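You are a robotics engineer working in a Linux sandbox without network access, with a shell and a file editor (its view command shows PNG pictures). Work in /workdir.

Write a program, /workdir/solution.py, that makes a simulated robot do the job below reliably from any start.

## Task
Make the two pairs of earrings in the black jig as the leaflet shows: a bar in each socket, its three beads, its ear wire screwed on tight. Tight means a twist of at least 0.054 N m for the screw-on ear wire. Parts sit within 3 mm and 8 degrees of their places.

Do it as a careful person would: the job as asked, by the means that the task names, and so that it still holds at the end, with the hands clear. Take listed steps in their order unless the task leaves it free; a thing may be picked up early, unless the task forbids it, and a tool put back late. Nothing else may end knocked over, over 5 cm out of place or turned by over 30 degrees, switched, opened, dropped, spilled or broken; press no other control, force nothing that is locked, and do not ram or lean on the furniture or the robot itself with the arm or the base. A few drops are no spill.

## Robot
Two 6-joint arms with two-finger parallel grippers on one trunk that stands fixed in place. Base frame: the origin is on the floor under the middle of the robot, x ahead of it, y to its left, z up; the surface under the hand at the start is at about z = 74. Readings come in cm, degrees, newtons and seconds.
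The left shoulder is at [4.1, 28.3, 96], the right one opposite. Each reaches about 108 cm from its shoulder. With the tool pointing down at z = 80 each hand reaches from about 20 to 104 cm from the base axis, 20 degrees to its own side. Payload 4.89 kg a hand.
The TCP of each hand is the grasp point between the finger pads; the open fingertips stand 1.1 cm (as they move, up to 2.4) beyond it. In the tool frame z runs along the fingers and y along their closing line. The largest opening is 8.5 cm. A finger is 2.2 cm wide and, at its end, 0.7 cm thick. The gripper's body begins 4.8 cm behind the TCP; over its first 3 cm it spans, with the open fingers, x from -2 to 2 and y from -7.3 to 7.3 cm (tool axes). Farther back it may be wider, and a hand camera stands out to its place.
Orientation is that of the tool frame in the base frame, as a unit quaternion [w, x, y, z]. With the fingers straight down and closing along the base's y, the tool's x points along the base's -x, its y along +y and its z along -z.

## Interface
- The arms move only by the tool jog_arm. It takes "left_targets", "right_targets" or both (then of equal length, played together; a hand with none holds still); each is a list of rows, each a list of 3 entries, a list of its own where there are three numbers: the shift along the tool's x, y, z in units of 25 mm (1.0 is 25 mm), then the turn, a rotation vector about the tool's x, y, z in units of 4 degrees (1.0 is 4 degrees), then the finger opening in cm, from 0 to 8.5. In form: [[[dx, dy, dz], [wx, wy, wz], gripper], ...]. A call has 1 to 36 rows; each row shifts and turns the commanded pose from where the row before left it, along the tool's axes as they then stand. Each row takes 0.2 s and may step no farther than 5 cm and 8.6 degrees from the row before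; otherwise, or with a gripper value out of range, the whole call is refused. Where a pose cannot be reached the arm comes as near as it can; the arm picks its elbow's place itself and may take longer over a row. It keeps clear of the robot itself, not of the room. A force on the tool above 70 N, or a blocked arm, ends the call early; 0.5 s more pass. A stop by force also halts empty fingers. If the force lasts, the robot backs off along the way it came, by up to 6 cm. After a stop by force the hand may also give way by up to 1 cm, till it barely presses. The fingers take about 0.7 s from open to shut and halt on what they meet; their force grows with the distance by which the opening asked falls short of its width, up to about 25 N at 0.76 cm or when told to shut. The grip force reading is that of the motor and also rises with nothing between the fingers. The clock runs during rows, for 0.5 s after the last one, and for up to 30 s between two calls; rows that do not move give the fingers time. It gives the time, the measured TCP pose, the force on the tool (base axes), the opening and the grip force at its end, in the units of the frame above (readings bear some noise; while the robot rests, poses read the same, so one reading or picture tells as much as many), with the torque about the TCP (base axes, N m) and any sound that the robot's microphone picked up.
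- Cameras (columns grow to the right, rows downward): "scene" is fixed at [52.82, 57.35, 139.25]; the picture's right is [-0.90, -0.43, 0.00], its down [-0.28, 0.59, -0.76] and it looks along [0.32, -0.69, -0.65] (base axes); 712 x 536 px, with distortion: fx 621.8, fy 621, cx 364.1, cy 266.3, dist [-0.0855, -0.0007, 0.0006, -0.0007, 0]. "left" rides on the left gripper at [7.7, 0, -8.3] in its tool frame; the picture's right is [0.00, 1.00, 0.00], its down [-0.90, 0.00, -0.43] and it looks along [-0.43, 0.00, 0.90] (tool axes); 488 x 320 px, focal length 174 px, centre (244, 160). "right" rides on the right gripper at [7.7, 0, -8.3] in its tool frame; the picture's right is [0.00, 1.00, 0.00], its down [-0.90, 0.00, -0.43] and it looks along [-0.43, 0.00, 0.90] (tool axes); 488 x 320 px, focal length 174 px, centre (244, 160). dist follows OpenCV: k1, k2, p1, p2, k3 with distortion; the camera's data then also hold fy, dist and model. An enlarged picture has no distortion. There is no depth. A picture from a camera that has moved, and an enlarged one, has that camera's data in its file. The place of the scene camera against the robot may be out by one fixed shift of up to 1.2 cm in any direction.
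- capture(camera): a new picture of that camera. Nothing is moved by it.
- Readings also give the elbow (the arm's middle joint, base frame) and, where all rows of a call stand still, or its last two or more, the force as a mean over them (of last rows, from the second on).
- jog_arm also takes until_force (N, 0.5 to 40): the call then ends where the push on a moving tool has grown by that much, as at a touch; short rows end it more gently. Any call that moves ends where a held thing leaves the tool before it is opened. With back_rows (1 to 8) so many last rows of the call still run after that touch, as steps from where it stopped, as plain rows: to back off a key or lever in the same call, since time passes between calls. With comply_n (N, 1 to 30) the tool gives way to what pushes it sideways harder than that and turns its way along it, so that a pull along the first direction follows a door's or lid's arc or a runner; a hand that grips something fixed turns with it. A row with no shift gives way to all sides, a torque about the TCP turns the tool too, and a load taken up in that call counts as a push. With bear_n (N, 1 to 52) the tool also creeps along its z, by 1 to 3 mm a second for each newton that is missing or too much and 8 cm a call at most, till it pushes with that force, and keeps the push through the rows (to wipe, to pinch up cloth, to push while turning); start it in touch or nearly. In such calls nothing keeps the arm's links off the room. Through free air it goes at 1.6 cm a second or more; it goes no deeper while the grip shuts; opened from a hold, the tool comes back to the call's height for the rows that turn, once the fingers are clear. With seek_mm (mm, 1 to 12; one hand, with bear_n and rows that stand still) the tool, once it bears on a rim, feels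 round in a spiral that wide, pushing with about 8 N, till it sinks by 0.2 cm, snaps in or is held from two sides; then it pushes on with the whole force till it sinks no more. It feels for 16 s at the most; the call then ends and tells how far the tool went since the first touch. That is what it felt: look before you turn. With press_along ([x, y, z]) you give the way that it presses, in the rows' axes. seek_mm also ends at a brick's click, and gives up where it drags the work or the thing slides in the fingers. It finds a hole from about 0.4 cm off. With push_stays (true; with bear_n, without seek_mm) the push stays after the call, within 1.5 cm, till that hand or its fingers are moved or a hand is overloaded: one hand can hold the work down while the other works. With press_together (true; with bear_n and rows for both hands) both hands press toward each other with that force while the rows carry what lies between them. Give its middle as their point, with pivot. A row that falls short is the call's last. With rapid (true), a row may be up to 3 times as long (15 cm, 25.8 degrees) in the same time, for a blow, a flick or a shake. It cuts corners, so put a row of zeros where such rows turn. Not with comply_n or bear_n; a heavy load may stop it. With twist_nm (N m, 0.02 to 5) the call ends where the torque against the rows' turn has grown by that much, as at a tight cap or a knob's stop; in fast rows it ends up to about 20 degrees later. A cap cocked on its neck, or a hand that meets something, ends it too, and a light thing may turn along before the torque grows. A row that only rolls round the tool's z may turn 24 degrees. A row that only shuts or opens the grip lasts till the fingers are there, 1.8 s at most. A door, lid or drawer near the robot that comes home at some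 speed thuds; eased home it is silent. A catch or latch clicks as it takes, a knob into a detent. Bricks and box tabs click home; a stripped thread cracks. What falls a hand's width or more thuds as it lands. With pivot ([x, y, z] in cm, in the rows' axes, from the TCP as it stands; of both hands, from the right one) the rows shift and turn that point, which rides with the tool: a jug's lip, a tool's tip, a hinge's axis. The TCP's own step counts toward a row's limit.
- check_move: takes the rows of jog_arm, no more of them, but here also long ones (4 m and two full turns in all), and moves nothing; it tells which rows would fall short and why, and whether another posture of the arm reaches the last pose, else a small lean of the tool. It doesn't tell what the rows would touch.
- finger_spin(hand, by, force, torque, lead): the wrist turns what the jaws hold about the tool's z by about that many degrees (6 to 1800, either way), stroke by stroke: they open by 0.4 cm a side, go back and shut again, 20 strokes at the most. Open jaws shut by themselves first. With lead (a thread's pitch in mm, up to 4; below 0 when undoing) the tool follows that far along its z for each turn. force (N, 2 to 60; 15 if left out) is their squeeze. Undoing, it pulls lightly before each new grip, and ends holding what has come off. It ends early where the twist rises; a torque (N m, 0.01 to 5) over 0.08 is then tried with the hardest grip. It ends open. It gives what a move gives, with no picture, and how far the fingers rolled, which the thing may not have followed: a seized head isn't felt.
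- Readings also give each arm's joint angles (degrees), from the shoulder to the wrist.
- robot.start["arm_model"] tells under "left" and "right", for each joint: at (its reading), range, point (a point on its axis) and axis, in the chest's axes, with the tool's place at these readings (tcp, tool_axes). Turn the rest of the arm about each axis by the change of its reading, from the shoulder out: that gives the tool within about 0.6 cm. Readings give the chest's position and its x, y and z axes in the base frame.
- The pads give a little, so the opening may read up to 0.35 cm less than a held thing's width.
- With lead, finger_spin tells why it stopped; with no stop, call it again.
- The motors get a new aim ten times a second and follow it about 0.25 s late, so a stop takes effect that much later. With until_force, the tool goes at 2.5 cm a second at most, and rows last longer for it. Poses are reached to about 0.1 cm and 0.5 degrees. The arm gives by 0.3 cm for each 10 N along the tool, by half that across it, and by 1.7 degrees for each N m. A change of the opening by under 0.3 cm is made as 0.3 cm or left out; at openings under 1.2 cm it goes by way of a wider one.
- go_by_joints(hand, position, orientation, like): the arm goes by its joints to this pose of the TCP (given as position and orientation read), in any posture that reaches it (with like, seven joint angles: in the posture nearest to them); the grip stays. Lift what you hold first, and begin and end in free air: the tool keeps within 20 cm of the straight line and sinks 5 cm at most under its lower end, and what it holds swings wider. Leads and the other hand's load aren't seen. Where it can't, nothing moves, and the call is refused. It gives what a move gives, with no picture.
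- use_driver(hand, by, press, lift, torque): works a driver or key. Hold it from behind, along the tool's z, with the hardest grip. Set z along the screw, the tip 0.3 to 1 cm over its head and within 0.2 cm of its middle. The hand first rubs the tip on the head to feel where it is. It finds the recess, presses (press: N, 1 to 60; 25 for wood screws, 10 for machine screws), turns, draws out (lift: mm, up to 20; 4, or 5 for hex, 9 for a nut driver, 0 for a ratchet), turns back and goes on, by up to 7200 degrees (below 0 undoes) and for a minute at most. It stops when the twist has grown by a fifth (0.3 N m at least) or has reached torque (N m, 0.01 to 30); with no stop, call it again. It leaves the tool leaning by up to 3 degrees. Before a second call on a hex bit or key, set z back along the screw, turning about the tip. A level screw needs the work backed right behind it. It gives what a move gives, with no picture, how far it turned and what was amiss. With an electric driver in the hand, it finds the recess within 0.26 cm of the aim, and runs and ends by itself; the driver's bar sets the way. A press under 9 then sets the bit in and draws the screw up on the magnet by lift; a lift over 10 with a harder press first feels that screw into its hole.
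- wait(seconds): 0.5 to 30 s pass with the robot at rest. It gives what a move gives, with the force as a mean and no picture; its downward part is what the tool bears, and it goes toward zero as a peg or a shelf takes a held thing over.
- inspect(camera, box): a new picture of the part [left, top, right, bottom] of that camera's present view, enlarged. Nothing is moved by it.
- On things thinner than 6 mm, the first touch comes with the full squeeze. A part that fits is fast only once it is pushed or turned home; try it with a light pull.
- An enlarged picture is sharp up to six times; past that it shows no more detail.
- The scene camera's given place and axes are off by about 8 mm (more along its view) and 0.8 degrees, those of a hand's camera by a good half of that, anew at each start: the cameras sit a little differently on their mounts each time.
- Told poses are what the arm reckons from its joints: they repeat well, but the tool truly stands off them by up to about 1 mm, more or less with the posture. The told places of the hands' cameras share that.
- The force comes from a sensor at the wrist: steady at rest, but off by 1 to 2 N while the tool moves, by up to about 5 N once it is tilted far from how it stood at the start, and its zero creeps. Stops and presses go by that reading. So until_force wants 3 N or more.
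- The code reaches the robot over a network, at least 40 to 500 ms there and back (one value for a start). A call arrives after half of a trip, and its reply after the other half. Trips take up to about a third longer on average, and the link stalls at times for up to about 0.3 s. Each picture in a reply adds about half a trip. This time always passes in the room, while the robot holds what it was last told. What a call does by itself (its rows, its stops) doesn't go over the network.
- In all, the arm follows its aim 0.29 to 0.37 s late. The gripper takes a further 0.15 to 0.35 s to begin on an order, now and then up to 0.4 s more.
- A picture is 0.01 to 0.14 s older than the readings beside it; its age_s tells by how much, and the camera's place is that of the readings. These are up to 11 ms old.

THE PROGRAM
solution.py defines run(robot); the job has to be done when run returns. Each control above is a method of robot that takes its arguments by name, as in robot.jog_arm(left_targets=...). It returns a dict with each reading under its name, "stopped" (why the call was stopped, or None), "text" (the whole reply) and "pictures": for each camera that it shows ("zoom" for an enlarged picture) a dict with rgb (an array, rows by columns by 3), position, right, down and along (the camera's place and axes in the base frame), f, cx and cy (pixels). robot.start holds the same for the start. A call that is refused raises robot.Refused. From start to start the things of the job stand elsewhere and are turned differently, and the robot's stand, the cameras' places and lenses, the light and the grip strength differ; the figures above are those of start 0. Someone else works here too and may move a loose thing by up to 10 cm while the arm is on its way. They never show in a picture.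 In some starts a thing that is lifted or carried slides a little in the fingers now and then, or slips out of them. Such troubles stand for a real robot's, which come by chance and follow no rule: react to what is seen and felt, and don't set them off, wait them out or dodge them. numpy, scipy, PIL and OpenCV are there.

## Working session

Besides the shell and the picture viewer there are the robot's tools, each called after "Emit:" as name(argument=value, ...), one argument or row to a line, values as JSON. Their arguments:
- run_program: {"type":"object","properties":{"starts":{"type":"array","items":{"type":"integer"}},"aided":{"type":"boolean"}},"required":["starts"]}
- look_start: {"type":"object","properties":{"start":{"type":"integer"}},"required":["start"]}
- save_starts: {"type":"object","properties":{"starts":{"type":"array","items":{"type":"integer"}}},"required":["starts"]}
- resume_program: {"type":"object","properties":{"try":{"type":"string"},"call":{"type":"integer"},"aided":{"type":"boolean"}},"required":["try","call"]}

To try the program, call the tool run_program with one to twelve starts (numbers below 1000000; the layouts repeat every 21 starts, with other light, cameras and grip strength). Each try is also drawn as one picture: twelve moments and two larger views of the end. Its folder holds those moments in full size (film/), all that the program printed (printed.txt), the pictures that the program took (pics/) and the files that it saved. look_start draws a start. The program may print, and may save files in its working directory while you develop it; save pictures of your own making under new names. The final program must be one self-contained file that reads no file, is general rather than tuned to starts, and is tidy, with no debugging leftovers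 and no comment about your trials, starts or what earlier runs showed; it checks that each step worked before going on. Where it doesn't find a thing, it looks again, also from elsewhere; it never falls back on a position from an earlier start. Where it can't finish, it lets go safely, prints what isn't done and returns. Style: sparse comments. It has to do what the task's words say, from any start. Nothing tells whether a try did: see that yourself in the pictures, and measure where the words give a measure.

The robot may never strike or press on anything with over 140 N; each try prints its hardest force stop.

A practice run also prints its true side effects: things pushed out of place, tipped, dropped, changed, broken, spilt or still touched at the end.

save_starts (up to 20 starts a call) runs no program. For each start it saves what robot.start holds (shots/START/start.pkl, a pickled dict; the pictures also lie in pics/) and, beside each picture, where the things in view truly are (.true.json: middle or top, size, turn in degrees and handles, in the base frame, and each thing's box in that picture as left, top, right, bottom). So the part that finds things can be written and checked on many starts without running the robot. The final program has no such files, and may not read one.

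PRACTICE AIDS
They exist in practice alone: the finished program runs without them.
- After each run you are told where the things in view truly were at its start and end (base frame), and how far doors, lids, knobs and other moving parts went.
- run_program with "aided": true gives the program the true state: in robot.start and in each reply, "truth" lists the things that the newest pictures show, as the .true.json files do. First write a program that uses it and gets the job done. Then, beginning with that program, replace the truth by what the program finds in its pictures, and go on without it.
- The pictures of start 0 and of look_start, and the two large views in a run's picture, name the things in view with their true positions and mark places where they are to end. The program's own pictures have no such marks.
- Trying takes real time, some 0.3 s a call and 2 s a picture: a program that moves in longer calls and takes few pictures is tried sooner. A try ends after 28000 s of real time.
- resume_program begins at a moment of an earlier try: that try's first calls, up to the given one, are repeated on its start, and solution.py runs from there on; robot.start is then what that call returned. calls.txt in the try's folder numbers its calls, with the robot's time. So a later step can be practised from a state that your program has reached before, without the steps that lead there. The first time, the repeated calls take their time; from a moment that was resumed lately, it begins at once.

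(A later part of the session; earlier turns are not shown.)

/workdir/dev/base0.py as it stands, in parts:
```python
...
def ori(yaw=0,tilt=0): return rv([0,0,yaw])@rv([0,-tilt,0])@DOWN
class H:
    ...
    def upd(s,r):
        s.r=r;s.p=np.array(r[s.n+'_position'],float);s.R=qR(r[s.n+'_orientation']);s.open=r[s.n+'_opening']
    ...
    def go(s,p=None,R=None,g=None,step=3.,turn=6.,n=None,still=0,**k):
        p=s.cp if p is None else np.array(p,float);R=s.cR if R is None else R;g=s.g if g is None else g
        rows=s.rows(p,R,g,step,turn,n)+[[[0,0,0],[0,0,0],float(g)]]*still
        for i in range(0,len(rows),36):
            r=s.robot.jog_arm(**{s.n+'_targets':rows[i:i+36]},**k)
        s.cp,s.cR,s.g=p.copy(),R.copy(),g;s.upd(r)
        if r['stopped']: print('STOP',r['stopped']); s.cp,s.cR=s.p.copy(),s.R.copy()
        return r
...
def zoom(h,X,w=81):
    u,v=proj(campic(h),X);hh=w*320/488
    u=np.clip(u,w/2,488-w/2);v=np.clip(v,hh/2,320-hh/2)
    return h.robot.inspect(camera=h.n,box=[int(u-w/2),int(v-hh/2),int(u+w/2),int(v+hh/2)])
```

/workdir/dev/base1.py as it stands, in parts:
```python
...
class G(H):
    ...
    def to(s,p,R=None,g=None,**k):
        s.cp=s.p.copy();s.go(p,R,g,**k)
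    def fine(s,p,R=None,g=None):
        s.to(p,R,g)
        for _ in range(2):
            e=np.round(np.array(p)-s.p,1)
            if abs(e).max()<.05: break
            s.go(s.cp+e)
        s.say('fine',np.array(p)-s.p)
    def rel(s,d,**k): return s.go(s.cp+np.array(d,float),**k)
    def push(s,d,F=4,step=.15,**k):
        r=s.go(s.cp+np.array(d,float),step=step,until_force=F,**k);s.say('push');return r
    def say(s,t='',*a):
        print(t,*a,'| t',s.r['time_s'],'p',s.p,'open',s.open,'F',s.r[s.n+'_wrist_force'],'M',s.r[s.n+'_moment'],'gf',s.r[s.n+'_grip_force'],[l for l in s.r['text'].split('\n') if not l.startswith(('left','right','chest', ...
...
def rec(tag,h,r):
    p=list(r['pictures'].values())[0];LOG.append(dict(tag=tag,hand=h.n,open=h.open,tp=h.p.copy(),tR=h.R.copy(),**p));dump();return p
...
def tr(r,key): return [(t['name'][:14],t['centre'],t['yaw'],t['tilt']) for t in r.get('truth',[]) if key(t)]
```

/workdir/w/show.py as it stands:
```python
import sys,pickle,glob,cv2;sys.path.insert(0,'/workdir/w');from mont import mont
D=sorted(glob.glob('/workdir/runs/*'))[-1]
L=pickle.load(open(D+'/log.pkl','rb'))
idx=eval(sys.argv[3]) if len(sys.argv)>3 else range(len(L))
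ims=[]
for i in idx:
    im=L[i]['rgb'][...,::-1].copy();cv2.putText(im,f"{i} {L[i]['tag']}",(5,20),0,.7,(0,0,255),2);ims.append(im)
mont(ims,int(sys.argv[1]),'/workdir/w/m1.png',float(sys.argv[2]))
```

Emit:
resume_program(
  try="runs/011_start4",
  call=242,
  aided=true,
)

```text
start 4: the program ran to its end; ended at 549 s after 163 calls; force stops 0; side effects: ew hook1 is still touched; ew pin3 is still touched; ew purple1 is still touched; picture: runs/019_start4/film.png
truly, at the start (base frame, cm): earring bar middle [89.7, 18.3, 77.6], turned -90.0 degrees; chunky pink bicone middle [65.3, -8.7, 74.8], turned -74.0 degrees; silver rondelle middle [81.0, 23.7, 75.2], turned 5.0 degrees; chunky pink bicone middle [72.2, 33.1, 74.8], turned -78.0 degrees; earring bar middle [89.7, 22.9, 77.6], turned -90.0 degrees; chunky pink bicone middle [69.2, 16.6, 75.6], turned 45.0 degrees; silver rondelle middle [70.6, 10.6, 75.2], turned -38.0 degrees; chunky pink bicone middle [71.1, 2.5, 75.6], turned 180.0 degrees; earring bar middle [89.7, -8.7, 77.6], turned -90.0 degrees; chunky purple bicone middle [74.0, -10.0, 75.6], turned 77.0 degrees; silver rondelle middle [76.9, -6.1, 75.2], turned 76.0 degrees; chunky teal bicone middle [65.4, -17.8, 74.8], turned -166.0 degrees; earring bar middle [89.7, -13.3, 77.6], turned -90.0 degrees; chunky purple bicone middle [82.3, -18.8, 75.6], turned -117.0 degrees; silver rondelle middle [70.4, -6.2, 75.2], turned 102.0 degrees; chunky teal bicone middle [85.5, -20.2, 75.6], turned -78.0 degrees
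truly, at the end (base frame, cm): earring bar middle [89.7, 18.3, 77.6], turned -90.0 degrees; chunky pink bicone middle [65.3, -8.7, 74.8], turned -74.0 degrees; silver rondelle middle [81.0, 23.7, 75.2], turned 5.0 degrees; chunky pink bicone middle [72.2, 33.1, 74.8], turned -78.0 degrees; earring bar middle [89.7, 22.9, 77.6], turned -90.0 degrees; chunky pink bicone middle [69.2, 16.6, 75.6], turned 46.0 degrees; silver rondelle middle [70.6, 10.6, 75.2], turned -38.0 degrees; chunky pink bicone middle [71.1, 2.5, 75.6], turned 180.0 degrees; earring bar middle [71.9, 2.0, 94.8], turned -93.0 degrees; chunky purple bicone middle [71.9, 2.0, 93.9], turned 79.0 degrees; silver rondelle middle [76.9, -6.1, 75.2], turned 77.0 degrees; chunky teal bicone middle [65.4, -17.8, 74.8], turned -166.0 degrees; earring bar middle [89.7, -13.3, 77.6], turned -90.0 degrees; chunky purple bicone middle [71.9, 2.0, 96.3], turned -129.0 degrees; silver rondelle middle [71.9, 2.0, 95.1], turned 96.0 degrees; chunky teal bicone middle [91.3, -16.1, 75.5], turned -52.0 degrees
fine [ 0.05 -0.01  0.01] | t 280.9 p [71.95  2.01 99.97] open 1.19 F [0.3, -0.3, -0.3] M [0.06, 0.04, 0.02] gf 41.6 []
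fine [ 0.021  0.011 -0.002] | t 282.3 p [69.19  6.82 92.59] open 4.05 F [-0.4, 0.5, -1.1] M [-0.21, -0.05, 0.05] gf 0.0 []
fine [ 0.013 -0.04  -0.031] | t 283.4 p [71.19  3.42 92.27] open 4.05 F [-0.1, -0.6, -0.6] M [-0.15, -0.01, 0.08] gf 0.0 []
0.02 36 36 0.02  [-90.0, -124.0]
0.02 36 72 0.02  [-90.0, -160.0]
0.02 16 88 -0.02 stopped in row 13  [-90.0, -177.0]
0.025 2 90 0.0 stopped in row 3 ( [-90.0, -178.0]
0.03 8 98 -0.01 stopped in row 7 ( [-90.0, 173.0]
0.035 24 122 -0.02 stopped in row 18  [-90.0, 149.0]
0.04 2 124 -0.01 stopped in row 3 ( [-90.0, 147.0]
0.045 9 133 0.0 stopped in row 8 ( [-90.0, 138.0]
0.05 9 142 -0.02 stopped in row 8 ( [-90.0, 129.0]
0.055 8 150 -0.01 stopped in row 7 ( [-90.0, 121.0]
0.06 36 185 0.04  [-90.0, 85.0]
0.06 5 190 -0.03 stopped in row 4 ( [-90.0, 80.0]
0.065 25 215 -0.01 stopped in row 18  [-90.0, 55.0]
0.07 12 227 -0.02 stopped in row 10  [-90.0, 43.0]
0.075 2 229 -0.04 stopped in row 3 ( [-90.0, 41.0]
0.08 4 233 0.01 stopped in row 4 ( [-90.0, 37.0]
0.085 36 269 0.05  [-90.0, 1.0]
0.085 16 285 -0.06 stopped in row 13  [-90.0, -15.0]
0.09 2 287 -0.01 stopped in row 3 ( [-90.0, -17.0]
0.095 36 323 0.07  [-91.0, -53.0]
0.095 2 324 -0.06 stopped in row 3 ( [-90.0, -54.0]
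0.1 2 327 -0.06 stopped in row 3 ( [-90.0, -57.0]
0.12 36 363 0.1  [-91.0, -93.0]
0.12 13 375 -0.06 stopped in row 10  [-90.0, -105.0]
0.14 36 411 0.07  [-91.0, -140.0]
0.14 35 446 0.1  [-91.0, -176.0]
0.14 7 454 -0.07 stopped in row 7 ( [-91.0, 177.0]
0.16 35 489 0.02 stopped in row 24  [-91.0, 142.0]
0.18 32 521 -0.02 stopped in row 24  [-92.0, 110.0]
0.2 2 523 0.01 stopped in row 4 ( [-93.0, 110.0]
```

```bash
cd /workdir; cat dev/base0.py dev/kin.py dev/base1.py > solution.py; cat >> solution.py <<'EOF'
def run(robot):
    L,R=G(robot,'left'),G(robot,'right')
    S=np.array([84.25,-1.84,76.0])
    def T(r):
        a=[(t[2],t[3]) for t in tr(r,lambda t:np.hypot(*(np.array(t['centre'])-S)[:2])<2 and ('wire' in t['name'] or 'bar' in t['name']))]
        return (a,(a[1][0]-a[0][0])%360-360) if len(a)==2 else a
    def roll(a,g,step=20,still=0,**k):
        n=max(1,int(np.ceil(abs(a)/step)));r=robot.jog_arm(right_targets=[[[0,0,0],[0,0,a/n/4],g]]*n+[[[0,0,0],[0,0,0],g]]*still,**k);R.upd(r);R.cR=R.R;R.cp=R.p.copy();return r
    def grip(g): R.upd(robot.jog_arm(right_targets=[[[0,0,0],[0,0,0],g]]));R.g=g
    J=lambda:R.r['right_joint angles'][-1]
    grip(2.7);roll(-180,2.7,24)
    RL=ori(-10,48)
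    P=S+[0,0,1.9]-RL@[.3,0,1.65]
    L.to([66,12,95],ori(-30,48),3);L.to(P+[-6,1,3],RL);L.fine(P+[-3,.5,.5]);rec('a',L,zoom(L,S+[0,0,3],160));L.fine(P);rec('b',L,zoom(L,S+[0,0,3],160))
    grip(0);L.go(g=0);L.say('grip')
    r=L.go(still=5,bear_n=20,press_along=list(map(float,RL.T@[0,0,-1])),push_stays=True);L.say('press');rec('c',L,zoom(L,S+[0,0,3],160));rec('s',L,robot.capture(camera='scene'))
    for s in range(3):
        for k in range(6):
            r=roll(30,0,6);x=[l for l in r['text'].split('\n') if not l.startswith(('left','right','chest','time'))]
            print(s,round(J()),r['right_moment'][2],r['right_wrist_force'],r['left_wrist_force'],x or '',T(robot.capture(camera='left')))
        grip(2.7);roll(-180,2.7,24);grip(0)
EOF
```

```text
(no output)
```

Emit:
resume_program(
  try="runs/011_start4",
  call=242,
  aided=true,
)

```text
start 4: the program ran to its end; ended at 343 s after 62 calls; force stops 0; side effects: ew jig is still touched; ew pin3 is still touched; ew purple1 is still touched; ew purple2 is still touched; picture: runs/020_start4/film.png
truly, at the start (base frame, cm): earring bar middle [89.7, 18.3, 77.6], turned -90.0 degrees; chunky pink bicone middle [65.3, -8.7, 74.8], turned -74.0 degrees; silver rondelle middle [81.0, 23.7, 75.2], turned 5.0 degrees; chunky pink bicone middle [72.2, 33.1, 74.8], turned -78.0 degrees; earring bar middle [89.7, 22.9, 77.6], turned -90.0 degrees; chunky pink bicone middle [69.2, 16.6, 75.6], turned 45.0 degrees; silver rondelle middle [70.6, 10.6, 75.2], turned -38.0 degrees; chunky pink bicone middle [71.1, 2.5, 75.6], turned 180.0 degrees; earring bar middle [89.7, -8.7, 77.6], turned -90.0 degrees; chunky purple bicone middle [74.0, -10.0, 75.6], turned 77.0 degrees; silver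 rondelle middle [76.9, -6.1, 75.2], turned 76.0 degrees; chunky teal bicone middle [65.4, -17.8, 74.8], turned -166.0 degrees; earring bar middle [89.7, -13.3, 77.6], turned -90.0 degrees; chunky purple bicone middle [82.3, -18.8, 75.6], turned -117.0 degrees; silver rondelle middle [70.4, -6.2, 75.2], turned 102.0 degrees; chunky teal bicone middle [85.5, -20.2, 75.6], turned -78.0 degrees
truly, at the end (base frame, cm): earring bar middle [89.8, 18.3, 77.6], turned -90.0 degrees; chunky pink bicone middle [65.3, -8.7, 74.8], turned -74.0 degrees; silver rondelle middle [81.1, 23.7, 75.2], turned 5.0 degrees; chunky pink bicone middle [72.2, 33.1, 74.8], turned -78.0 degrees; earring bar middle [89.8, 22.9, 77.6], turned -90.0 degrees; silver rondelle middle [70.7, 10.6, 75.2], turned -38.0 degrees; chunky pink bicone middle [71.2, 2.5, 75.6], turned 180.0 degrees; earring bar middle [84.1, -2.4, 79.0], turned -78.0 degrees; chunky purple bicone middle [84.3, -2.2, 78.1], turned 101.0 degrees; silver rondelle middle [77.0, -6.1, 75.2], turned 77.0 degrees; chunky teal bicone middle [65.4, -17.8, 74.8], turned -166.0 degrees; earring bar middle [89.8, -13.3, 77.6], turned -90.0 degrees; chunky purple bicone middle [84.0, -2.5, 80.5], turned -104.0 degrees; silver rondelle middle [84.1, -2.4, 79.3], turned 119.0 degrees; chunky teal bicone middle [91.4, -16.1, 75.5], turned -52.0 degrees; screw-on ear wire middle [83.5, -3.1, 82.7], turned 49.0 degrees
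fine [ 0.06  -0.012  0.057] | t 283.3 p [80.18 -1.15 79.67] open 2.99 F [-0.5, -0.3, 0.7] M [-0.08, -0.01, 0.08] gf 0.0 []
fine [ 0.08   0.058 -0.103] | t 286.6 p [83.16 -1.72 79.33] open 2.99 F [-30.9, 0.0, 2.8] M [-0.13, -2.79, 0.39] gf 0.0 []
grip | t 289.5 p [83.4  -1.69 78.95] open 1.56 F [-22.3, -1.4, 0.8] M [-0.03, -2.15, 0.27] gf 41.9 []
press | t 291.4 p [83.4  -1.67 78.75] open 1.56 F [-23.5, 0.6, 20.4] M [-0.12, -2.01, 0.25] gf 41.8 []
0 -16 0.01 [7.3, -3.9, 0.0] [-19.8, -0.5, 23.3]  [(-91.0, 3)]
0 13 0.03 [7.3, -2.5, -0.3] [-17.3, -0.9, 19.8]  [(-91.0, 3)]
0 43 0.04 [7.4, -0.7, 0.2] [-17.0, -1.5, 20.2]  [(-90.0, 3)]
0 74 0.05 [6.9, -0.1, -0.4] [-17.9, -1.0, 20.0]  [(-90.0, 2)]
0 101 1.12 [2.8, -9.4, -0.2] [-16.8, 5.4, 19.1]  [(-90.0, 4)]
0 124 1.59 [-7.9, -17.4, -0.1] [-9.8, 9.3, 21.7] ['stopped in row 5 (left hand): the held thing left the tool; the commanded pose is now the measured one'] [(-90.0, 6)]
1 -23 -0.12 [4.7, 16.7, 4.2] [-11.7, -9.5, 20.5]  [(-85.0, 12)]
1 6 0.1 [13.3, 13.9, 4.3] [-13.9, -8.5, 20.4]  [(-85.0, 12)]
1 36 0.06 [18.6, 8.2, 3.9] [-16.1, -6.6, 20.5]  [(-83.0, 10)]
1 66 -0.01 [16.6, 3.4, 3.4] [-17.9, -3.7, 21.4]  [(-81.0, 8)]
1 96 0.01 [12.2, -3.1, 6.0] [-17.9, -0.8, 20.5]  [(-81.0, 6)]
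1 126 0.2 [7.4, -8.4, 5.1] [-18.0, 1.5, 20.1]  [(-81.0, 5)]
2 -23 -0.03 [10.3, 17.0, 6.6] [-13.1, -9.3, 18.7]  [(-82.0, 9)]
2 6 -0.03 [15.6, 9.3, 8.4] [-14.8, -5.9, 18.8]  [(-83.0, 9)]
2 36 -0.03 [15.2, 0.8, 7.2] [-15.2, -3.7, 19.8]  [(-82.0, 7)]
2 66 0.02 [7.5, -5.8, 8.7] [-14.6, -1.4, 19.8]  [(-82.0, 6)]
2 96 0.13 [0.6, -7.9, 10.1] [-12.2, 0.9, 21.4]  [(-82.0, 4)]
2 124 0.91 [-7.4, -21.7, 5.4] [-5.4, 8.2, 18.3]  [(-81.0, 8)]
```

```bash
cd /workdir; python3 w/show.py 2 .8
```

```text
(no output)
```

View /workdir/w/m1.png

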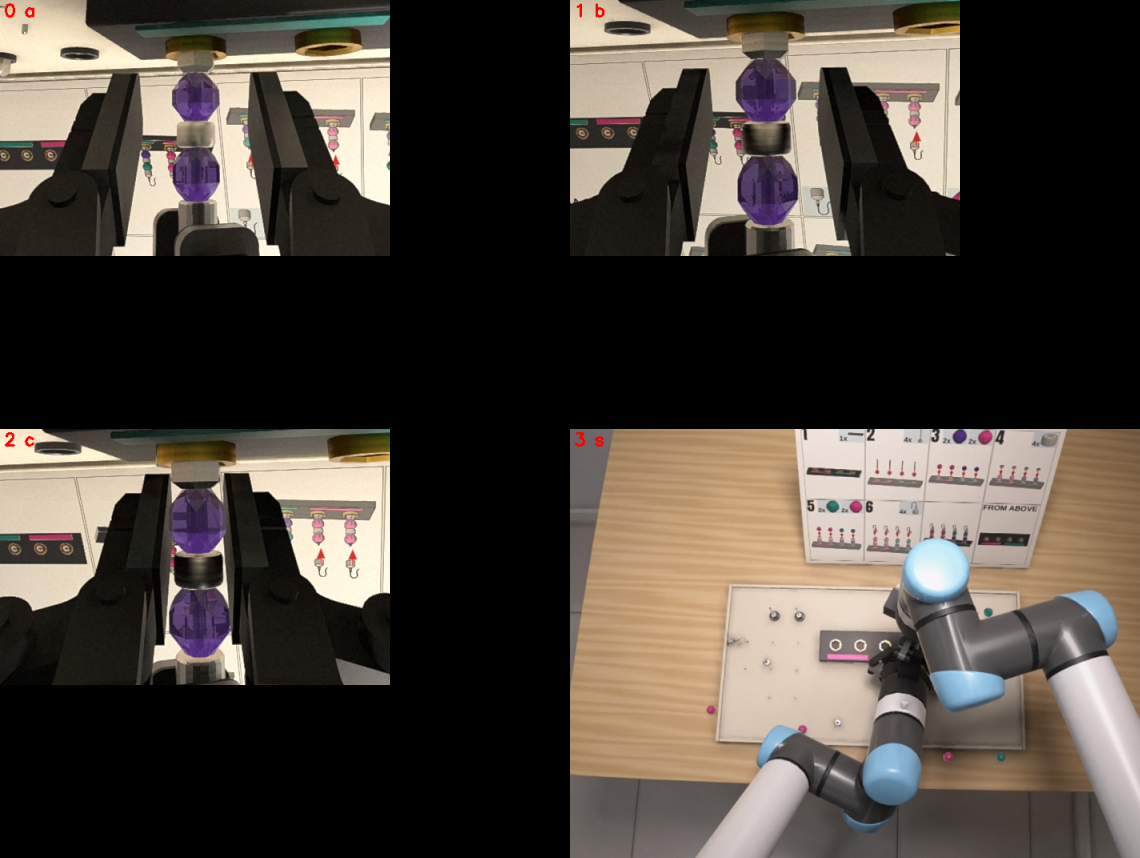

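```bash
cd /workdir; cat dev/base0.py dev/kin.py dev/base1.py > solution.py; cat >> solution.py <<'EOF'
def run(robot):
    L,R=G(robot,'left'),G(robot,'right')
    S=np.array([84.25,-1.84,76.0])
    def T(r):
        a=[(t[2],t[3]) for t in tr(r,lambda t:np.hypot(*(np.array(t['centre'])-S)[:2])<2 and ('wire' in t['name'] or 'bar' in t['name']))]
        return (a,(a[1][0]-a[0][0])%360-360) if len(a)==2 else a
    def roll(a,g,step=20,still=0,**k):
        n=max(1,int(np.ceil(abs(a)/step)));r=robot.jog_arm(right_targets=[[[0,0,0],[0,0,a/n/4],g]]*n+[[[0,0,0],[0,0,0],g]]*still,**k);R.upd(r);R.cR=R.R;R.cp=R.p.copy();return r
    def grip(g): R.upd(robot.jog_arm(right_targets=[[[0,0,0],[0,0,0],g]]));R.g=g
    J=lambda:R.r['right_joint angles'][-1]
    grip(2.7);roll(-180,2.7,24)
    L.to([66,12,95],ori(-30,48),3)
    RL=ori(0,80);L.to([80,17,88],RL);L.push([0,0,-7],step=.3);print('cam',L.p+L.R@[7.7,0,-8.3]);L.rel([0,0,3])
    RL=ori(0,65);L.to([80,17,84],RL);L.push([0,0,-6],step=.3);print('cam',L.p+L.R@[7.7,0,-8.3]);L.rel([0,0,3])
    RL=ori(-5,57)
    P=S+[0,0,1.9]-RL@[.2,0,1.8]
    L.to(P+[-8,1,5],RL);L.fine(P+[-3,.3,.5]);rec('a',L,zoom(L,S+[0,0,3],160));L.push(P-L.p);L.fine(P);rec('b',L,zoom(L,S+[0,0,3],160))
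    grip(0);L.go(g=0);L.say('grip');print('cam',L.p+L.R@[7.7,0,-8.3])
    r=L.go(still=5,bear_n=20,press_along=list(map(float,RL.T@[0,0,-1])),push_stays=True);L.say('press');rec('c',L,zoom(L,S+[0,0,3],160));rec('s',L,robot.capture(camera='scene'))
    for s in range(3):
        for k in range(6):
            r=roll(30,0,6);x=[l for l in r['text'].split('\n') if not l.startswith(('left','right','chest','time'))]
            print(s,round(J()),r['right_moment'][2],r['right_wrist_force'],r['left_wrist_force'],x or '',T(robot.capture(camera='left')))
        grip(2.7);roll(-180,2.7,24);grip(0)
EOF
```

```text
(no output)
```

Emit:
resume_program(
  try="runs/011_start4",
  call=242,
  aided=true,
)

```text
start 4: the program ran to its end; ended at 357 s after 66 calls; force stops 0; side effects: ew hook1 is still touched; ew purple1 is still touched; picture: runs/021_start4/film.png
truly, at the start (base frame, cm): earring bar middle [89.7, 18.3, 77.6], turned -90.0 degrees; chunky pink bicone middle [65.3, -8.7, 74.8], turned -74.0 degrees; silver rondelle middle [81.0, 23.7, 75.2], turned 5.0 degrees; chunky pink bicone middle [72.2, 33.1, 74.8], turned -78.0 degrees; earring bar middle [89.7, 22.9, 77.6], turned -90.0 degrees; chunky pink bicone middle [69.2, 16.6, 75.6], turned 45.0 degrees; silver rondelle middle [70.6, 10.6, 75.2], turned -38.0 degrees; chunky pink bicone middle [71.1, 2.5, 75.6], turned 180.0 degrees; earring bar middle [89.7, -8.7, 77.6], turned -90.0 degrees; chunky purple bicone middle [74.0, -10.0, 75.6], turned 77.0 degrees; silver rondelle middle [76.9, -6.1, 75.2], turned 76.0 degrees; chunky teal bicone middle [65.4, -17.8, 74.8], turned -166.0 degrees; earring bar middle [89.7, -13.3, 77.6], turned -90.0 degrees; chunky purple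 bicone middle [82.3, -18.8, 75.6], turned -117.0 degrees; silver rondelle middle [70.4, -6.2, 75.2], turned 102.0 degrees; chunky teal bicone middle [85.5, -20.2, 75.6], turned -78.0 degrees
truly, at the end (base frame, cm): earring bar middle [89.7, 18.3, 77.6], turned -90.0 degrees; chunky pink bicone middle [65.3, -8.7, 74.8], turned -74.0 degrees; silver rondelle middle [81.0, 23.7, 75.2], turned 5.0 degrees; chunky pink bicone middle [72.2, 33.1, 74.8], turned -78.0 degrees; earring bar middle [89.7, 22.9, 77.6], turned -90.0 degrees; chunky pink bicone middle [69.2, 16.6, 75.6], turned 45.0 degrees; silver rondelle middle [70.6, 10.6, 75.2], turned -38.0 degrees; chunky pink bicone middle [71.1, 2.5, 75.6], turned 180.0 degrees; earring bar middle [84.2, -1.8, 78.7], turned -97.0 degrees; chunky purple bicone middle [84.2, -1.9, 77.8], turned 76.0 degrees; silver rondelle middle [76.9, -6.1, 75.2], turned 76.0 degrees; chunky teal bicone middle [65.4, -17.8, 74.8], turned -166.0 degrees; earring bar middle [89.7, -13.3, 77.6], turned -90.0 degrees; chunky purple bicone middle [84.1, -1.9, 80.2], turned -129.0 degrees; silver rondelle middle [84.1, -1.9, 79.0], turned 95.0 degrees; chunky teal bicone middle [91.3, -16.1, 75.5], turned -52.0 degrees
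 open 1.56 F [-2.0, 1.8, 19.6] M [-0.09, -0.19, 0.09] gf 41.9 ['hardest press of base, trunk or arm so far: 77 N', 'stops so far: 1']
0 -16 0.01 [0.8, -0.4, -0.2] [-2.2, 1.4, 19.5] ['hardest press of base, trunk or arm so far: 77 N', 'stops so far: 1'] [(-97.0, 0)]
0 14 0.03 [1.6, -0.6, -3.3] [-2.6, 1.5, 19.7] ['hardest press of base, trunk or arm so far: 77 N', 'stops so far: 1'] [(-97.0, 0)]
0 44 0.03 [0.5, -0.9, -2.8] [-2.0, 1.5, 19.9] ['hardest press of base, trunk or arm so far: 77 N', 'stops so far: 1'] [(-97.0, 0)]
0 74 0.04 [1.5, -2.5, -3.1] [-2.3, 1.8, 19.7] ['hardest press of base, trunk or arm so far: 77 N', 'stops so far: 1'] [(-97.0, 0)]
0 104 0.03 [1.1, -0.6, -3.3] [-2.2, 1.3, 19.7] ['hardest press of base, trunk or arm so far: 77 N', 'stops so far: 1'] [(-97.0, 0)]
0 134 0.04 [-0.8, -1.4, -3.1] [-2.0, 1.6, 19.9] ['hardest press of base, trunk or arm so far: 77 N', 'stops so far: 1'] [(-97.0, 0)]
1 -16 0.06 [0.7, -0.2, 1.0] [-1.3, -0.3, 18.8] ['hardest press of base, trunk or arm so far: 77 N', 'stops so far: 1'] [(-97.0, 0)]
1 14 0.06 [1.7, -0.2, 1.3] [-1.2, -0.5, 19.2] ['hardest press of base, trunk or arm so far: 77 N', 'stops so far: 1'] [(-97.0, 0)]
1 44 0.07 [1.7, -0.3, 1.1] [-1.4, -0.8, 19.0] ['hardest press of base, trunk or arm so far: 77 N', 'stops so far: 1'] [(-97.0, 0)]
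1 74 0.07 [1.3, -0.3, 1.2] [-1.4, -0.8, 19.1] ['hardest press of base, trunk or arm so far: 77 N', 'stops so far: 1'] [(-97.0, 0)]
1 104 0.07 [1.3, -0.3, 1.0] [-1.1, -0.7, 18.9] ['hardest press of base, trunk or arm so far: 77 N', 'stops so far: 1'] [(-97.0, 0)]
1 134 0.1 [1.5, -0.2, 1.0] [-0.9, -0.4, 18.8] ['hardest press of base, trunk or arm so far: 77 N', 'stops so far: 1'] [(-97.0, 0)]
2 -16 0.07 [2.0, -0.5, 1.3] [-1.3, -0.5, 18.8] ['hardest press of base, trunk or arm so far: 77 N', 'stops so far: 1'] [(-97.0, 0)]
2 14 0.09 [1.5, -0.6, 1.2] [-1.2, -0.6, 19.1] ['hardest press of base, trunk or arm so far: 77 N', 'stops so far: 1'] [(-97.0, 0)]
2 44 0.11 [1.7, -0.2, 1.2] [-1.5, -0.2, 18.8] ['hardest press of base, trunk or arm so far: 77 N', 'stops so far: 1'] [(-98.0, 0)]
2 74 0.14 [2.4, -0.3, 1.2] [-1.9, -0.5, 18.6] ['hardest press of base, trunk or arm so far: 77 N', 'stops so far: 1'] [(-98.0, 0)]
2 103 0.55 [4.1, 0.3, 1.2] [-2.0, -0.5, 18.4] ['hardest press of base, trunk or arm so far: 77 N', 'stops so far: 1'] [(-98.0, 0)]
2 133 0.32 [5.2, -1.6, 0.8] [-2.7, -0.5, 18.4] ['hardest press of base, trunk or arm so far: 77 N', 'stops so far: 1'] [(-98.0, 1)]
```

```bash
cd /workdir; head -14 runs/021_start4/printed.txt | cut -c1-330; sed -n 243,275p runs/021_start4/calls.txt; python3 w/show.py 3 .8 "[0,1,2]"
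```

```text
STOP stopped in row 11 (left hand): the arm was blocked (forearm on something outside); the commanded pose is now the measured one
push | t 283.4 p [79.59 16.88 87.34] open 2.99 F [-0.2, -0.1, -0.5] M [-0.21, -0.09, 0.04] gf 0.1 ['the left forearm leant on something, up to 78 N', 'hardest press of base, trunk or arm so far: 77 N', 'stops so far: 1', 'stopped in row 11 (left hand): the arm was blocked (forearm on something outside); the commanded pose is now
cam [70.161 16.88  81.073]
STOP stopped in row 14 (left hand): the force on the tool changed by as much as was asked; the commanded pose now lies on the row's line, as far along as the tool got
push | t 289.1 p [79.99 17.   80.59] open 2.99 F [-0.5, 0.2, 0.4] M [-0.17, 0.0, 0.01] gf 0.0 ['hardest press of base, trunk or arm so far: 77 N', 'stops so far: 1', "stopped in row 14 (left hand): the force on the tool changed by as much as was asked; the commanded pose now lies on the row's line, as far along as the tool got"]
cam [69.194 16.988 77.18 ]
fine [ 0.045 -0.018 -0.032] | t 294.4 p [79.81 -1.4  79.58] open 2.99 F [-1.1, -0.3, 0.1] M [-0.13, -0.08, 0.08] gf 0.1 ['hardest press of base, trunk or arm so far: 77 N', 'stops so far: 1']
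push | t 299.5 p [82.93 -1.74 79.05] open 2.99 F [-0.2, -0.5, -0.3] M [-0.12, -0.08, 0.09] gf 0.0 ['hardest press of base, trunk or arm so far: 77 N', 'stops so far: 1']
fine [0.005 0.022 0.008] | t 300.4 p [82.85 -1.74 79.04] open 2.99 F [-0.2, -0.3, 0.0] M [-0.12, -0.03, 0.07] gf 0.0 ['hardest press of base, trunk or arm so far: 77 N', 'stops so far: 1']
grip | t 303.4 p [82.85 -1.74 79.03] open 1.56 F [-0.4, 0.1, 0.1] M [-0.14, -0.02, 0.04] gf 41.5 ['hardest press of base, trunk or arm so far: 77 N', 'stops so far: 1']
cam [71.754 -0.76  77.005]
press | t 305.3 p [82.83 -1.77 78.96] open 1.56 F [-2.0, 1.8, 19.6] M [-0.09, -0.19, 0.09] gf 41.9 ['hardest press of base, trunk or arm so far: 77 N', 'stops so far: 1']
0 -16 0.01 [0.8, -0.4, -0.2] [-2.2, 1.4, 19.5] ['hardest press of base, trunk or arm so far: 77 N', 'stops so far: 1'] [(-97.0, 0)]
0 14 0.03 [1.6, -0.6, -3.3] [-2.6, 1.5, 19.7] ['hardest press of base, trunk or arm so far: 77 N', 'stops so far: 1'] [(-97.0, 0)]
243 272.8 s jog_arm
244 275.2 s jog_arm
245 277.7 s jog_arm
246 280.0 s jog_arm
247 283.4 s jog_arm
248 284.5 s jog_arm
249 285.8 s jog_arm
250 289.1 s jog_arm
251 290.1 s jog_arm
252 292.2 s jog_arm
253 293.5 s jog_arm
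254 294.4 s jog_arm
255 294.5 s inspect
256 299.5 s jog_arm
257 300.4 s jog_arm
258 300.4 s inspect
259 301.8 s jog_arm
260 303.4 s jog_arm
261 305.3 s jog_arm
262 305.4 s inspect
263 305.4 s capture
264 308.1 s jog_arm
265 308.3 s capture
266 310.1 s jog_arm
267 310.2 s capture
268 312.0 s jog_arm
269 312.0 s capture
270 313.8 s jog_arm
271 313.8 s capture
272 315.6 s jog_arm
273 315.6 s capture
274 317.5 s jog_arm
275 317.6 s capture
```

View /workdir/w/m1.png

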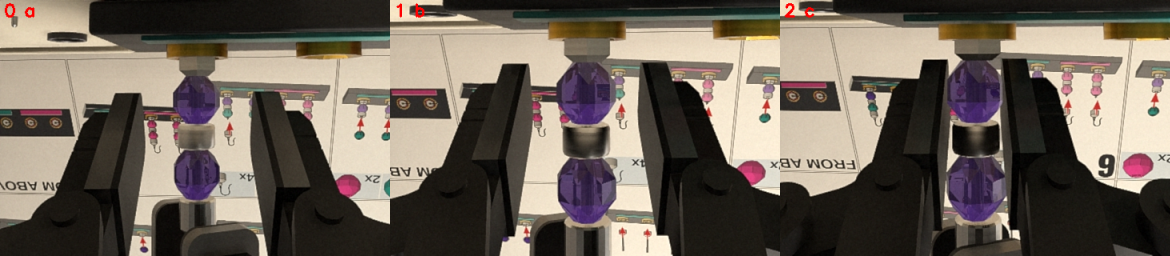

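```bash
cd /workdir; cat dev/base0.py dev/kin.py dev/base1.py > solution.py; cat >> solution.py <<'EOF'
def run(robot):
    L,R=G(robot,'left'),G(robot,'right')
    S=np.array([84.25,-1.84,76.0])
    def T(r):
        a=[(t[2],t[3],t[1][2]) for t in tr(r,lambda t:np.hypot(*(np.array(t['centre'])-S)[:2])<2 and ('wire' in t['name'] or 'bar' in t['name']))]
        return a
    def roll(a,g,step=20,still=0,**k):
        n=max(1,int(np.ceil(abs(a)/step)));r=robot.jog_arm(right_targets=[[[0,0,0],[0,0,a/n/4],g]]*n+[[[0,0,0],[0,0,0],g]]*still,**k);R.upd(r);R.cR=R.R;R.cp=R.p.copy();return r
    def grip(g): R.upd(robot.jog_arm(right_targets=[[[0,0,0],[0,0,0],g]]));R.g=g
    J=lambda:R.r['right_joint angles'][-1]
    print(T(robot.capture(camera='left')))
    L.go(g=3);L.to(L.p+[-4,0,1.5]);print(T(robot.capture(camera='left')))
    for s in range(3):
        for k in range(6):
            r=roll(30,0,6);x=[l for l in r['text'].split('\n') if not l.startswith(('left','right','chest','time','hardest','stops so'))]
            print(s,round(J()),r['right_moment'][2],r['right_wrist_force'],x or '',T(robot.capture(camera='left')))
        grip(2.7);roll(-180,2.7,24);grip(0)
EOF
```

```text
(no output)
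```

Emit:
resume_program(
  try="runs/021_start4",
  call=261,
  aided=true,
)

```text
start 4: the program ran to its end; ended at 356 s after 49 calls; force stops 0; side effects: ew hook1 is still touched; picture: runs/022_start4/film.png
truly, at the start (base frame, cm): earring bar middle [89.7, 18.3, 77.6], turned -90.0 degrees; chunky pink bicone middle [65.3, -8.7, 74.8], turned -74.0 degrees; silver rondelle middle [81.0, 23.7, 75.2], turned 5.0 degrees; chunky pink bicone middle [72.2, 33.1, 74.8], turned -78.0 degrees; earring bar middle [89.7, 22.9, 77.6], turned -90.0 degrees; chunky pink bicone middle [69.2, 16.6, 75.6], turned 45.0 degrees; silver rondelle middle [70.6, 10.6, 75.2], turned -38.0 degrees; chunky pink bicone middle [71.1, 2.5, 75.6], turned 180.0 degrees; earring bar middle [89.7, -8.7, 77.6], turned -90.0 degrees; chunky purple bicone middle [74.0, -10.0, 75.6], turned 77.0 degrees; silver rondelle middle [76.9, -6.1, 75.2], turned 76.0 degrees; chunky teal bicone middle [65.4, -17.8, 74.8], turned -166.0 degrees; earring bar middle [89.7, -13.3, 77.6], turned -90.0 degrees; chunky purple bicone middle [82.3, -18.8, 75.6], turned -117.0 degrees; silver rondelle middle [70.4, -6.2, 75.2], turned 102.0 degrees; chunky teal bicone middle [85.5, -20.2, 75.6], turned -78.0 degrees
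truly, at the end (base frame, cm): earring bar middle [89.7, 18.3, 77.6], turned -90.0 degrees; chunky pink bicone middle [65.3, -8.7, 74.8], turned -74.0 degrees; silver rondelle middle [81.0, 23.7, 75.2], turned 5.0 degrees; chunky pink bicone middle [72.2, 33.1, 74.8], turned -78.0 degrees; earring bar middle [89.7, 22.9, 77.6], turned -90.0 degrees; chunky pink bicone middle [69.2, 16.6, 75.6], turned 45.0 degrees; silver rondelle middle [70.6, 10.6, 75.2], turned -38.0 degrees; chunky pink bicone middle [71.1, 2.5, 75.6], turned 180.0 degrees; earring bar middle [84.2, -1.8, 78.8], turned -35.0 degrees; chunky purple bicone middle [84.3, -1.8, 77.9], turned 138.0 degrees; silver rondelle middle [76.9, -6.1, 75.2], turned 77.0 degrees; chunky teal bicone middle [65.4, -17.8, 74.8], turned -166.0 degrees; earring bar middle [89.7, -13.3, 77.6], turned -90.0 degrees; chunky purple bicone middle [84.2, -1.8, 80.3], turned -67.0 degrees; silver rondelle middle [84.2, -1.8, 79.1], turned 156.0 degrees; chunky teal bicone middle [91.3, -16.1, 75.5], turned -52.0 degrees
[(-96.0, 0, 78.7), (-88.0, 0, 82.6)]
[(-95.0, 0, 78.8), (-88.0, 0, 82.6)]
0 -16 0.02 [0.2, -0.1, -0.4]  [(-98.0, 0, 78.8), (-118.0, 0, 82.6)]
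0 14 0.01 [0.2, -0.6, -0.4]  [(-99.0, 0, 78.8), (-148.0, 0, 82.6)]
0 44 0.02 [0.1, -1.1, -0.3]  [(-101.0, 0, 78.8), (-178.0, 0, 82.6)]
0 74 0.03 [-0.3, -0.6, 0.1]  [(-103.0, 0, 78.8), (152.0, 0, 82.6)]
0 104 0.03 [0.2, -2.2, -0.1]  [(-107.0, 0, 78.8), (122.0, 0, 82.6)]
0 134 0.04 [-1.0, -0.8, 0.1]  [(-111.0, 0, 78.8), (92.0, 0, 82.6)]
1 -16 0.04 [0.4, 0.4, -0.3]  [(-111.0, 1, 78.8), (64.0, 1, 82.6)]
1 14 0.01 [0.4, -0.4, 0.1]  [(-121.0, 1, 78.8), (34.0, 1, 82.6)]
1 44 0.02 [1.5, -0.9, -0.2]  [(-150.0, 1, 78.8), (4.0, 1, 82.6)]
1 74 0.04 [1.9, -0.4, -0.4]  [(-172.0, 1, 78.8), (-27.0, 1, 82.6)]
1 104 -0.02 [1.8, -2.2, -0.4]  [(171.0, 1, 78.8), (-57.0, 1, 82.6)]
1 134 0.02 [0.3, -0.5, -0.6]  [(141.0, 1, 78.8), (-87.0, 1, 82.6)]
2 -16 0.03 [0.0, -0.9, -0.4]  [(124.0, 0, 78.8), (-117.0, 0, 82.6)]
2 14 0.01 [0.0, -0.6, -0.4]  [(96.0, 0, 78.8), (-147.0, 0, 82.6)]
2 44 0.04 [0.0, -0.8, -0.5]  [(67.0, 0, 78.8), (-177.0, 0, 82.6)]
2 74 -0.01 [-0.4, -0.3, -0.7]  [(45.0, 0, 78.8), (153.0, 0, 82.6)]
2 104 0.03 [-0.2, -1.2, -0.4]  [(14.0, 0, 78.8), (123.0, 0, 82.6)]
2 134 0.0 [0.2, -1.2, -0.7]  [(-7.0, 1, 78.8), (92.0, 0, 82.6)]
```

```bash
cd /workdir; cat dev/base0.py dev/kin.py dev/base1.py > solution.py; cat >> solution.py <<'EOF'
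def run(robot):
    L,R=G(robot,'left'),G(robot,'right')
    S=np.array([84.25,-1.84,76.0])
    def T(r):
        a=[(t[2],t[1][2]) for t in tr(r,lambda t:np.hypot(*(np.array(t['centre'])-S)[:2])<2)]
        return a
    def roll(a,g,step=20,still=0,**k):
        n=max(1,int(np.ceil(abs(a)/step)));r=robot.jog_arm(right_targets=[[[0,0,0],[0,0,a/n/4],g]]*n+[[[0,0,0],[0,0,0],g]]*still,**k);R.upd(r);R.cR=R.R;R.cp=R.p.copy();return r
    def grip(g): R.upd(robot.jog_arm(right_targets=[[[0,0,0],[0,0,0],g]]));R.g=g
    J=lambda:R.r['right_joint angles'][-1]
    L.g=0
    for s,F in enumerate([0,0,6,12,18]):
        if F: L.go(still=5,bear_n=F,press_along=list(map(float,L.R.T@[0,0,-1])),push_stays=True)
        for k in range(6):
            r=roll(30,0,6);x=[l for l in r['text'].split('\n') if not l.startswith(('left','right','chest','time','hardest','stops so'))]
            print(F,round(J()),r['right_moment'][2],r['left_moment'][2],r['left_wrist_force'],x or '',T(robot.capture(camera='left')))
        grip(2.7);roll(-180,2.7,24);grip(0)
EOF
```

```text
(no output)
```

Emit:
resume_program(
  try="runs/021_start4",
  call=260,
  aided=true,
)

```text
start 4: the program ran to its end; ended at 391 s after 78 calls; force stops 0; side effects: ew jig is still touched; ew hook1 is still touched; ew pin3 is still touched; ew purple1 is still touched; picture: runs/023_start4/film.png
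truly, at the start (base frame, cm): earring bar middle [89.7, 18.3, 77.6], turned -90.0 degrees; chunky pink bicone middle [65.3, -8.7, 74.8], turned -74.0 degrees; silver rondelle middle [81.0, 23.7, 75.2], turned 5.0 degrees; chunky pink bicone middle [72.2, 33.1, 74.8], turned -78.0 degrees; earring bar middle [89.7, 22.9, 77.6], turned -90.0 degrees; chunky pink bicone middle [69.2, 16.6, 75.6], turned 45.0 degrees; silver rondelle middle [70.6, 10.6, 75.2], turned -38.0 degrees; chunky pink bicone middle [71.1, 2.5, 75.6], turned 180.0 degrees; earring bar middle [89.7, -8.7, 77.6], turned -90.0 degrees; chunky purple bicone middle [74.0, -10.0, 75.6], turned 77.0 degrees; silver rondelle middle [76.9, -6.1, 75.2], turned 76.0 degrees; chunky teal bicone middle [65.4, -17.8, 74.8], turned -166.0 degrees; earring bar middle [89.7, -13.3, 77.6], turned -90.0 degrees; chunky purple bicone middle [82.3, -18.8, 75.6], turned -117.0 degrees; silver rondelle middle [70.4, -6.2, 75.2], turned 102.0 degrees; chunky teal bicone middle [85.5, -20.2, 75.6], turned -78.0 degrees
truly, at the end (base frame, cm): earring bar middle [89.7, 18.3, 77.6], turned -90.0 degrees; chunky pink bicone middle [65.3, -8.7, 74.8], turned -74.0 degrees; silver rondelle middle [81.0, 23.7, 75.2], turned 5.0 degrees; chunky pink bicone middle [72.2, 33.1, 74.8], turned -78.0 degrees; earring bar middle [89.7, 22.9, 77.6], turned -90.0 degrees; chunky pink bicone middle [69.2, 16.6, 75.6], turned 45.0 degrees; silver rondelle middle [70.6, 10.6, 75.2], turned -38.0 degrees; earring bar middle [84.2, -1.9, 78.8], turned -159.0 degrees; chunky purple bicone middle [84.1, -1.9, 77.9], turned 14.0 degrees; silver rondelle middle [76.9, -6.1, 75.2], turned 76.0 degrees; chunky teal bicone middle [65.4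, -17.8, 74.8], turned -166.0 degrees; earring bar middle [89.7, -13.3, 77.6], turned -90.0 degrees; chunky purple bicone middle [84.1, -1.9, 80.3], turned 169.0 degrees; silver rondelle middle [84.1, -1.9, 79.1], turned 33.0 degrees; chunky teal bicone middle [91.3, -16.1, 75.5], turned -52.0 degrees; screw-on ear wire middle [84.1, -2.2, 82.6], turned 85.0 degrees
[0.2, 0.2, 0.0]  [(-97.0, 78.8), (77.0, 77.9), (-128.0, 80.3), (96.0, 79.1), (3.0, 82.6)]
0 74 0.06 -0.01 [0.3, -0.1, 0.0]  [(-98.0, 78.8), (77.0, 77.9), (-128.0, 80.3), (95.0, 79.1), (-27.0, 82.6)]
0 104 0.09 0.01 [-0.8, -0.4, -0.2]  [(-98.0, 78.8), (76.0, 77.9), (-128.0, 80.3), (95.0, 79.1), (-58.0, 82.6)]
0 134 0.1 -0.01 [-0.8, -0.7, -0.2]  [(-98.0, 78.8), (76.0, 77.9), (-129.0, 80.3), (95.0, 79.1), (-88.0, 82.6)]
6 -16 0.1 0.0 [-0.9, 0.5, 6.4]  [(-99.0, 78.8), (76.0, 77.8), (-129.0, 80.2), (94.0, 79.0), (-118.0, 82.6)]
6 14 0.1 -0.01 [-0.7, 0.5, 5.9]  [(-99.0, 78.8), (75.0, 77.8), (-130.0, 80.2), (94.0, 79.0), (-148.0, 82.6)]
6 44 0.1 0.01 [0.1, 0.3, 6.1]  [(-102.0, 78.8), (72.0, 77.8), (-133.0, 80.2), (91.0, 79.0), (-178.0, 82.6)]
6 74 0.12 -0.02 [1.2, -0.6, 6.0]  [(-109.0, 78.8), (65.0, 77.8), (-139.0, 80.2), (84.0, 79.0), (152.0, 82.6)]
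6 103 0.4 -0.29 [0.6, 0.7, 5.6]  [(-116.0, 78.8), (58.0, 77.8), (-147.0, 80.2), (77.0, 79.0), (127.0, 82.6)]
6 133 0.29 -0.22 [-1.0, 0.8, 5.5]  [(-131.0, 78.8), (44.0, 77.9), (-161.0, 80.3), (63.0, 79.1), (113.0, 82.6)]
12 -17 0.35 -0.18 [-1.3, -0.7, 12.5]  [(-161.0, 78.7), (14.0, 77.8), (169.0, 80.2), (33.0, 79.0), (83.0, 82.6)]
12 13 0.35 0.31 [-5.1, 1.2, 12.2]  [(-159.0, 78.8), (16.0, 77.8), (172.0, 80.2), (35.0, 79.0), (84.0, 82.6)]
12 44 0.1 0.36 [-5.7, 2.8, 12.5]  [(-156.0, 78.8), (19.0, 77.9), (174.0, 80.2), (38.0, 79.0), (90.0, 82.6)]
12 73 0.19 0.2 [-5.3, 5.8, 12.0]  [(-154.0, 78.8), (21.0, 77.9), (176.0, 80.2), (40.0, 79.0), (102.0, 82.6)]
12 104 0.07 0.16 [1.5, 5.7, 12.3]  [(-153.0, 78.8), (22.0, 77.9), (178.0, 80.2), (41.0, 79.0), (95.0, 82.6)]
12 133 0.24 -0.04 [3.6, 5.0, 13.0] ['stopped in row 5 (left hand): the held thing left the tool; the commanded pose is now the measured one'] [(-158.0, 78.8), (17.0, 77.9), (173.0, 80.3), (36.0, 79.1), (88.0, 82.6)]
18 -18 0.48 -0.12 [3.7, 0.3, 16.8]  [(-161.0, 78.8), (15.0, 77.9), (170.0, 80.3), (34.0, 79.1), (82.0, 82.6)]
18 12 0.31 0.01 [3.3, -0.2, 16.8]  [(-161.0, 78.8), (15.0, 77.9), (170.0, 80.3), (34.0, 79.1), (83.0, 82.6)]
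18 43 0.0 0.23 [3.2, -0.5, 16.7]  [(-160.0, 78.8), (16.0, 77.9), (171.0, 80.3), (35.0, 79.1), (87.0, 82.6)]
18 73 0.07 -0.01 [1.2, -1.5, 17.3]  [(-156.0, 78.8), (17.0, 77.9), (173.0, 80.3), (36.0, 79.1), (130.0, 82.6)]
18 103 0.13 -0.03 [1.5, -1.7, 18.5]  [(-156.0, 78.8), (17.0, 77.9), (172.0, 80.3), (36.0, 79.1), (101.0, 82.6)]
18 132 0.46 -0.19 [0.7, -1.5, 18.1]  [(-159.0, 78.8), (14.0, 77.9), (169.0, 80.3), (33.0, 79.1), (84.0, 82.6)]
```

```bash
cd /workdir; cat w/cal2.py; cat w/mont.py; sed -n '/^def run/,$p' runs/007_start4/solution.py | head -30
```

```text
exec(open('/workdir/w/cal.py').read().split("if __name__")[0])
g0=np.array([4.55,1.08,-2.6,-1.7,.8,8.2,-.3]);q0=np.array([84.55,4.8,76.2,0])
res={}
for hand in ['right','left']:
  for freef in (0,1):
    V=[View(l) for l in L if l['hand']==hand and l['tag'] in('jig','ring')]
    x=np.r_[np.zeros(7),q0,g0]
    for it,reach in enumerate([4,4,3,2,2,2]):
        P,T,W=jig(x[7:11],x[11:]);obs=[]
        for v in V:
            v.set(x[:7]);u,n=normals(v,P,T)
            if it==0:
                gx,gy=cv2.Sobel(v.img,-1,1,0),cv2.Sobel(v.img,-1,0,1);m=v.inside(u,0)
                S=np.mgrid[-40:41:1.5,-40:41:1.5].reshape(2,-1).T
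                U=u[m][None]+S[:,None]
                sc=-(np.einsum('snc,nc->sn',samp(gx,U),W[m])*n[m,0]+np.einsum('snc,nc->sn',samp(gy,U),W[m])*n[m,1])
                # normals point outward or inward?
                u=u+S[np.argmax(np.sqrt(np.maximum(sc*SG,0)).sum(1))] if (SG:=1) else u
            m=np.where(v.inside(u,6))[0];d,s=snap(v,u[m],n[m],reach,W[m]);k=s>4
            obs.append((m[k],(u[m]+d[:,None]*n[m])[k],n[m][k]))
        def f(x):
            P,_,_=jig(x[7:11],x[11:])
            return np.concatenate([((v.set(x[:7]).px(P[m])-u)*n).sum(1) for v,(m,u,n) in zip(V,obs)]+[[x[6]*(0 if freef else 1000)]])
        r=least_squares(f,x,loss='soft_l1',f_scale=.5);x=r.x
    e=f(x);print(hand,freef,x[:7],x[7:11],x[11:],'med',np.median(abs(e)),e.std())
    if not freef: res[hand]=x
    P,_,_=jig(x[7:11],x[11:]);o=[]
    for v,(m,u,n) in zip(V,obs):
        e=((v.px(P[m])-u)*n).sum(1);s=np.linalg.lstsq(n,e,rcond=None)[0];o.append(np.round(s/v.f*np.linalg.norm(v.p-x[7:10])*10,2))
    print('  mm',*o)
  mont([draw(v,P,1) for v in V[:6]],3,'w/m1.png')
pickle.dump(res,open('w/cal4.pkl','wb'))
import sys, cv2, numpy as np
def mont(files, cols, out, scale=1.0):
    ims=[cv2.imread(f) if isinstance(f,str) else f for f in files]
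    if scale!=1: ims=[cv2.resize(i,None,fx=scale,fy=scale,interpolation=cv2.INTER_AREA if scale<1 else cv2.INTER_CUBIC) for i in ims]
    h=max(i.shape[0] for i in ims); w=max(i.shape[1] for i in ims)
    rows=(len(ims)+cols-1)//cols
    M=np.zeros((rows*h,cols*w,3),np.uint8)
    for k,i in enumerate(ims):
        M[k//cols*h:k//cols*h+i.shape[0],k%cols*w:k%cols*w+i.shape[1]]=i
    cv2.imwrite(out,M)
if __name__=='__main__':
    mont(sys.argv[4:],int(sys.argv[2]),sys.argv[1],float(sys.argv[3]))
def run(robot):
    L,R=G(robot,'left'),G(robot,'right')
    J=np.array([84.7,4.8,76.])
    for h,sg,other in [(R,-1,L),(L,1,R)]:
        other.go([55,-sg*35,105],ori(0))
        h.go([70,sg*10,100],ori(0),g=8.5)
        for (d,yaw,tilt) in [(24,0,10),(18,sg*50,0),(24,sg*90,5),(20,-sg*50,15),(24,-sg*90,0),(20,-sg*140,-10),(20,0,35),(16,0,20),(30,0,15)]:
            p,O=h.viewpose(J,d,yaw,tilt)
            if not h.ok(p,O): print('skip',h.n,d,yaw,tilt);continue
            h.go(p,O,still=1)
            rec('jig',h,zoom(h,J,min(400,int(174*22/d))))
            for y in (-6.75,6.75): rec('ring',h,zoom(h,J+[0,y,0],81))
        h.go([72,sg*10,95],ori(0))
        for g in (8.5,4,2.5,1.6,1.2,0):
            h.go(g=g,still=5);print(g,h.open)
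            rec('fing',h,zoom(h,h.p+h.R@[0,0,1.2],81 if g<3 else 160))
        h.go(g=8.5)
    L.go([55,35,105],ori(0));h=R
    for name,X in [('bar',[89.7,-8.7,77.5]),('bead',[74,-10,75.6]),('ron',[76.9,-6.1,75.2]),('wire',[73.1,7.0,75.3])]:
        h.go([72,-8,92],ori(0))
        for (d,yaw,tilt,ang) in [(14,0,0,0),(14,0,10,25),(14,45,30,25),(14,0,42,25),(14,-45,20,25),(14,90,10,20)]:
            p,O=h.viewpose(X,d+(3 if name=='bar' else 0),yaw,tilt,ang)
            if not h.ok(p,O): print('skip',name,d,yaw,tilt);continue
            h.go(p,O,still=1)
            rec(name,h,zoom(h,X,100 if name in('bar','wire') else 81))
    dump()
```

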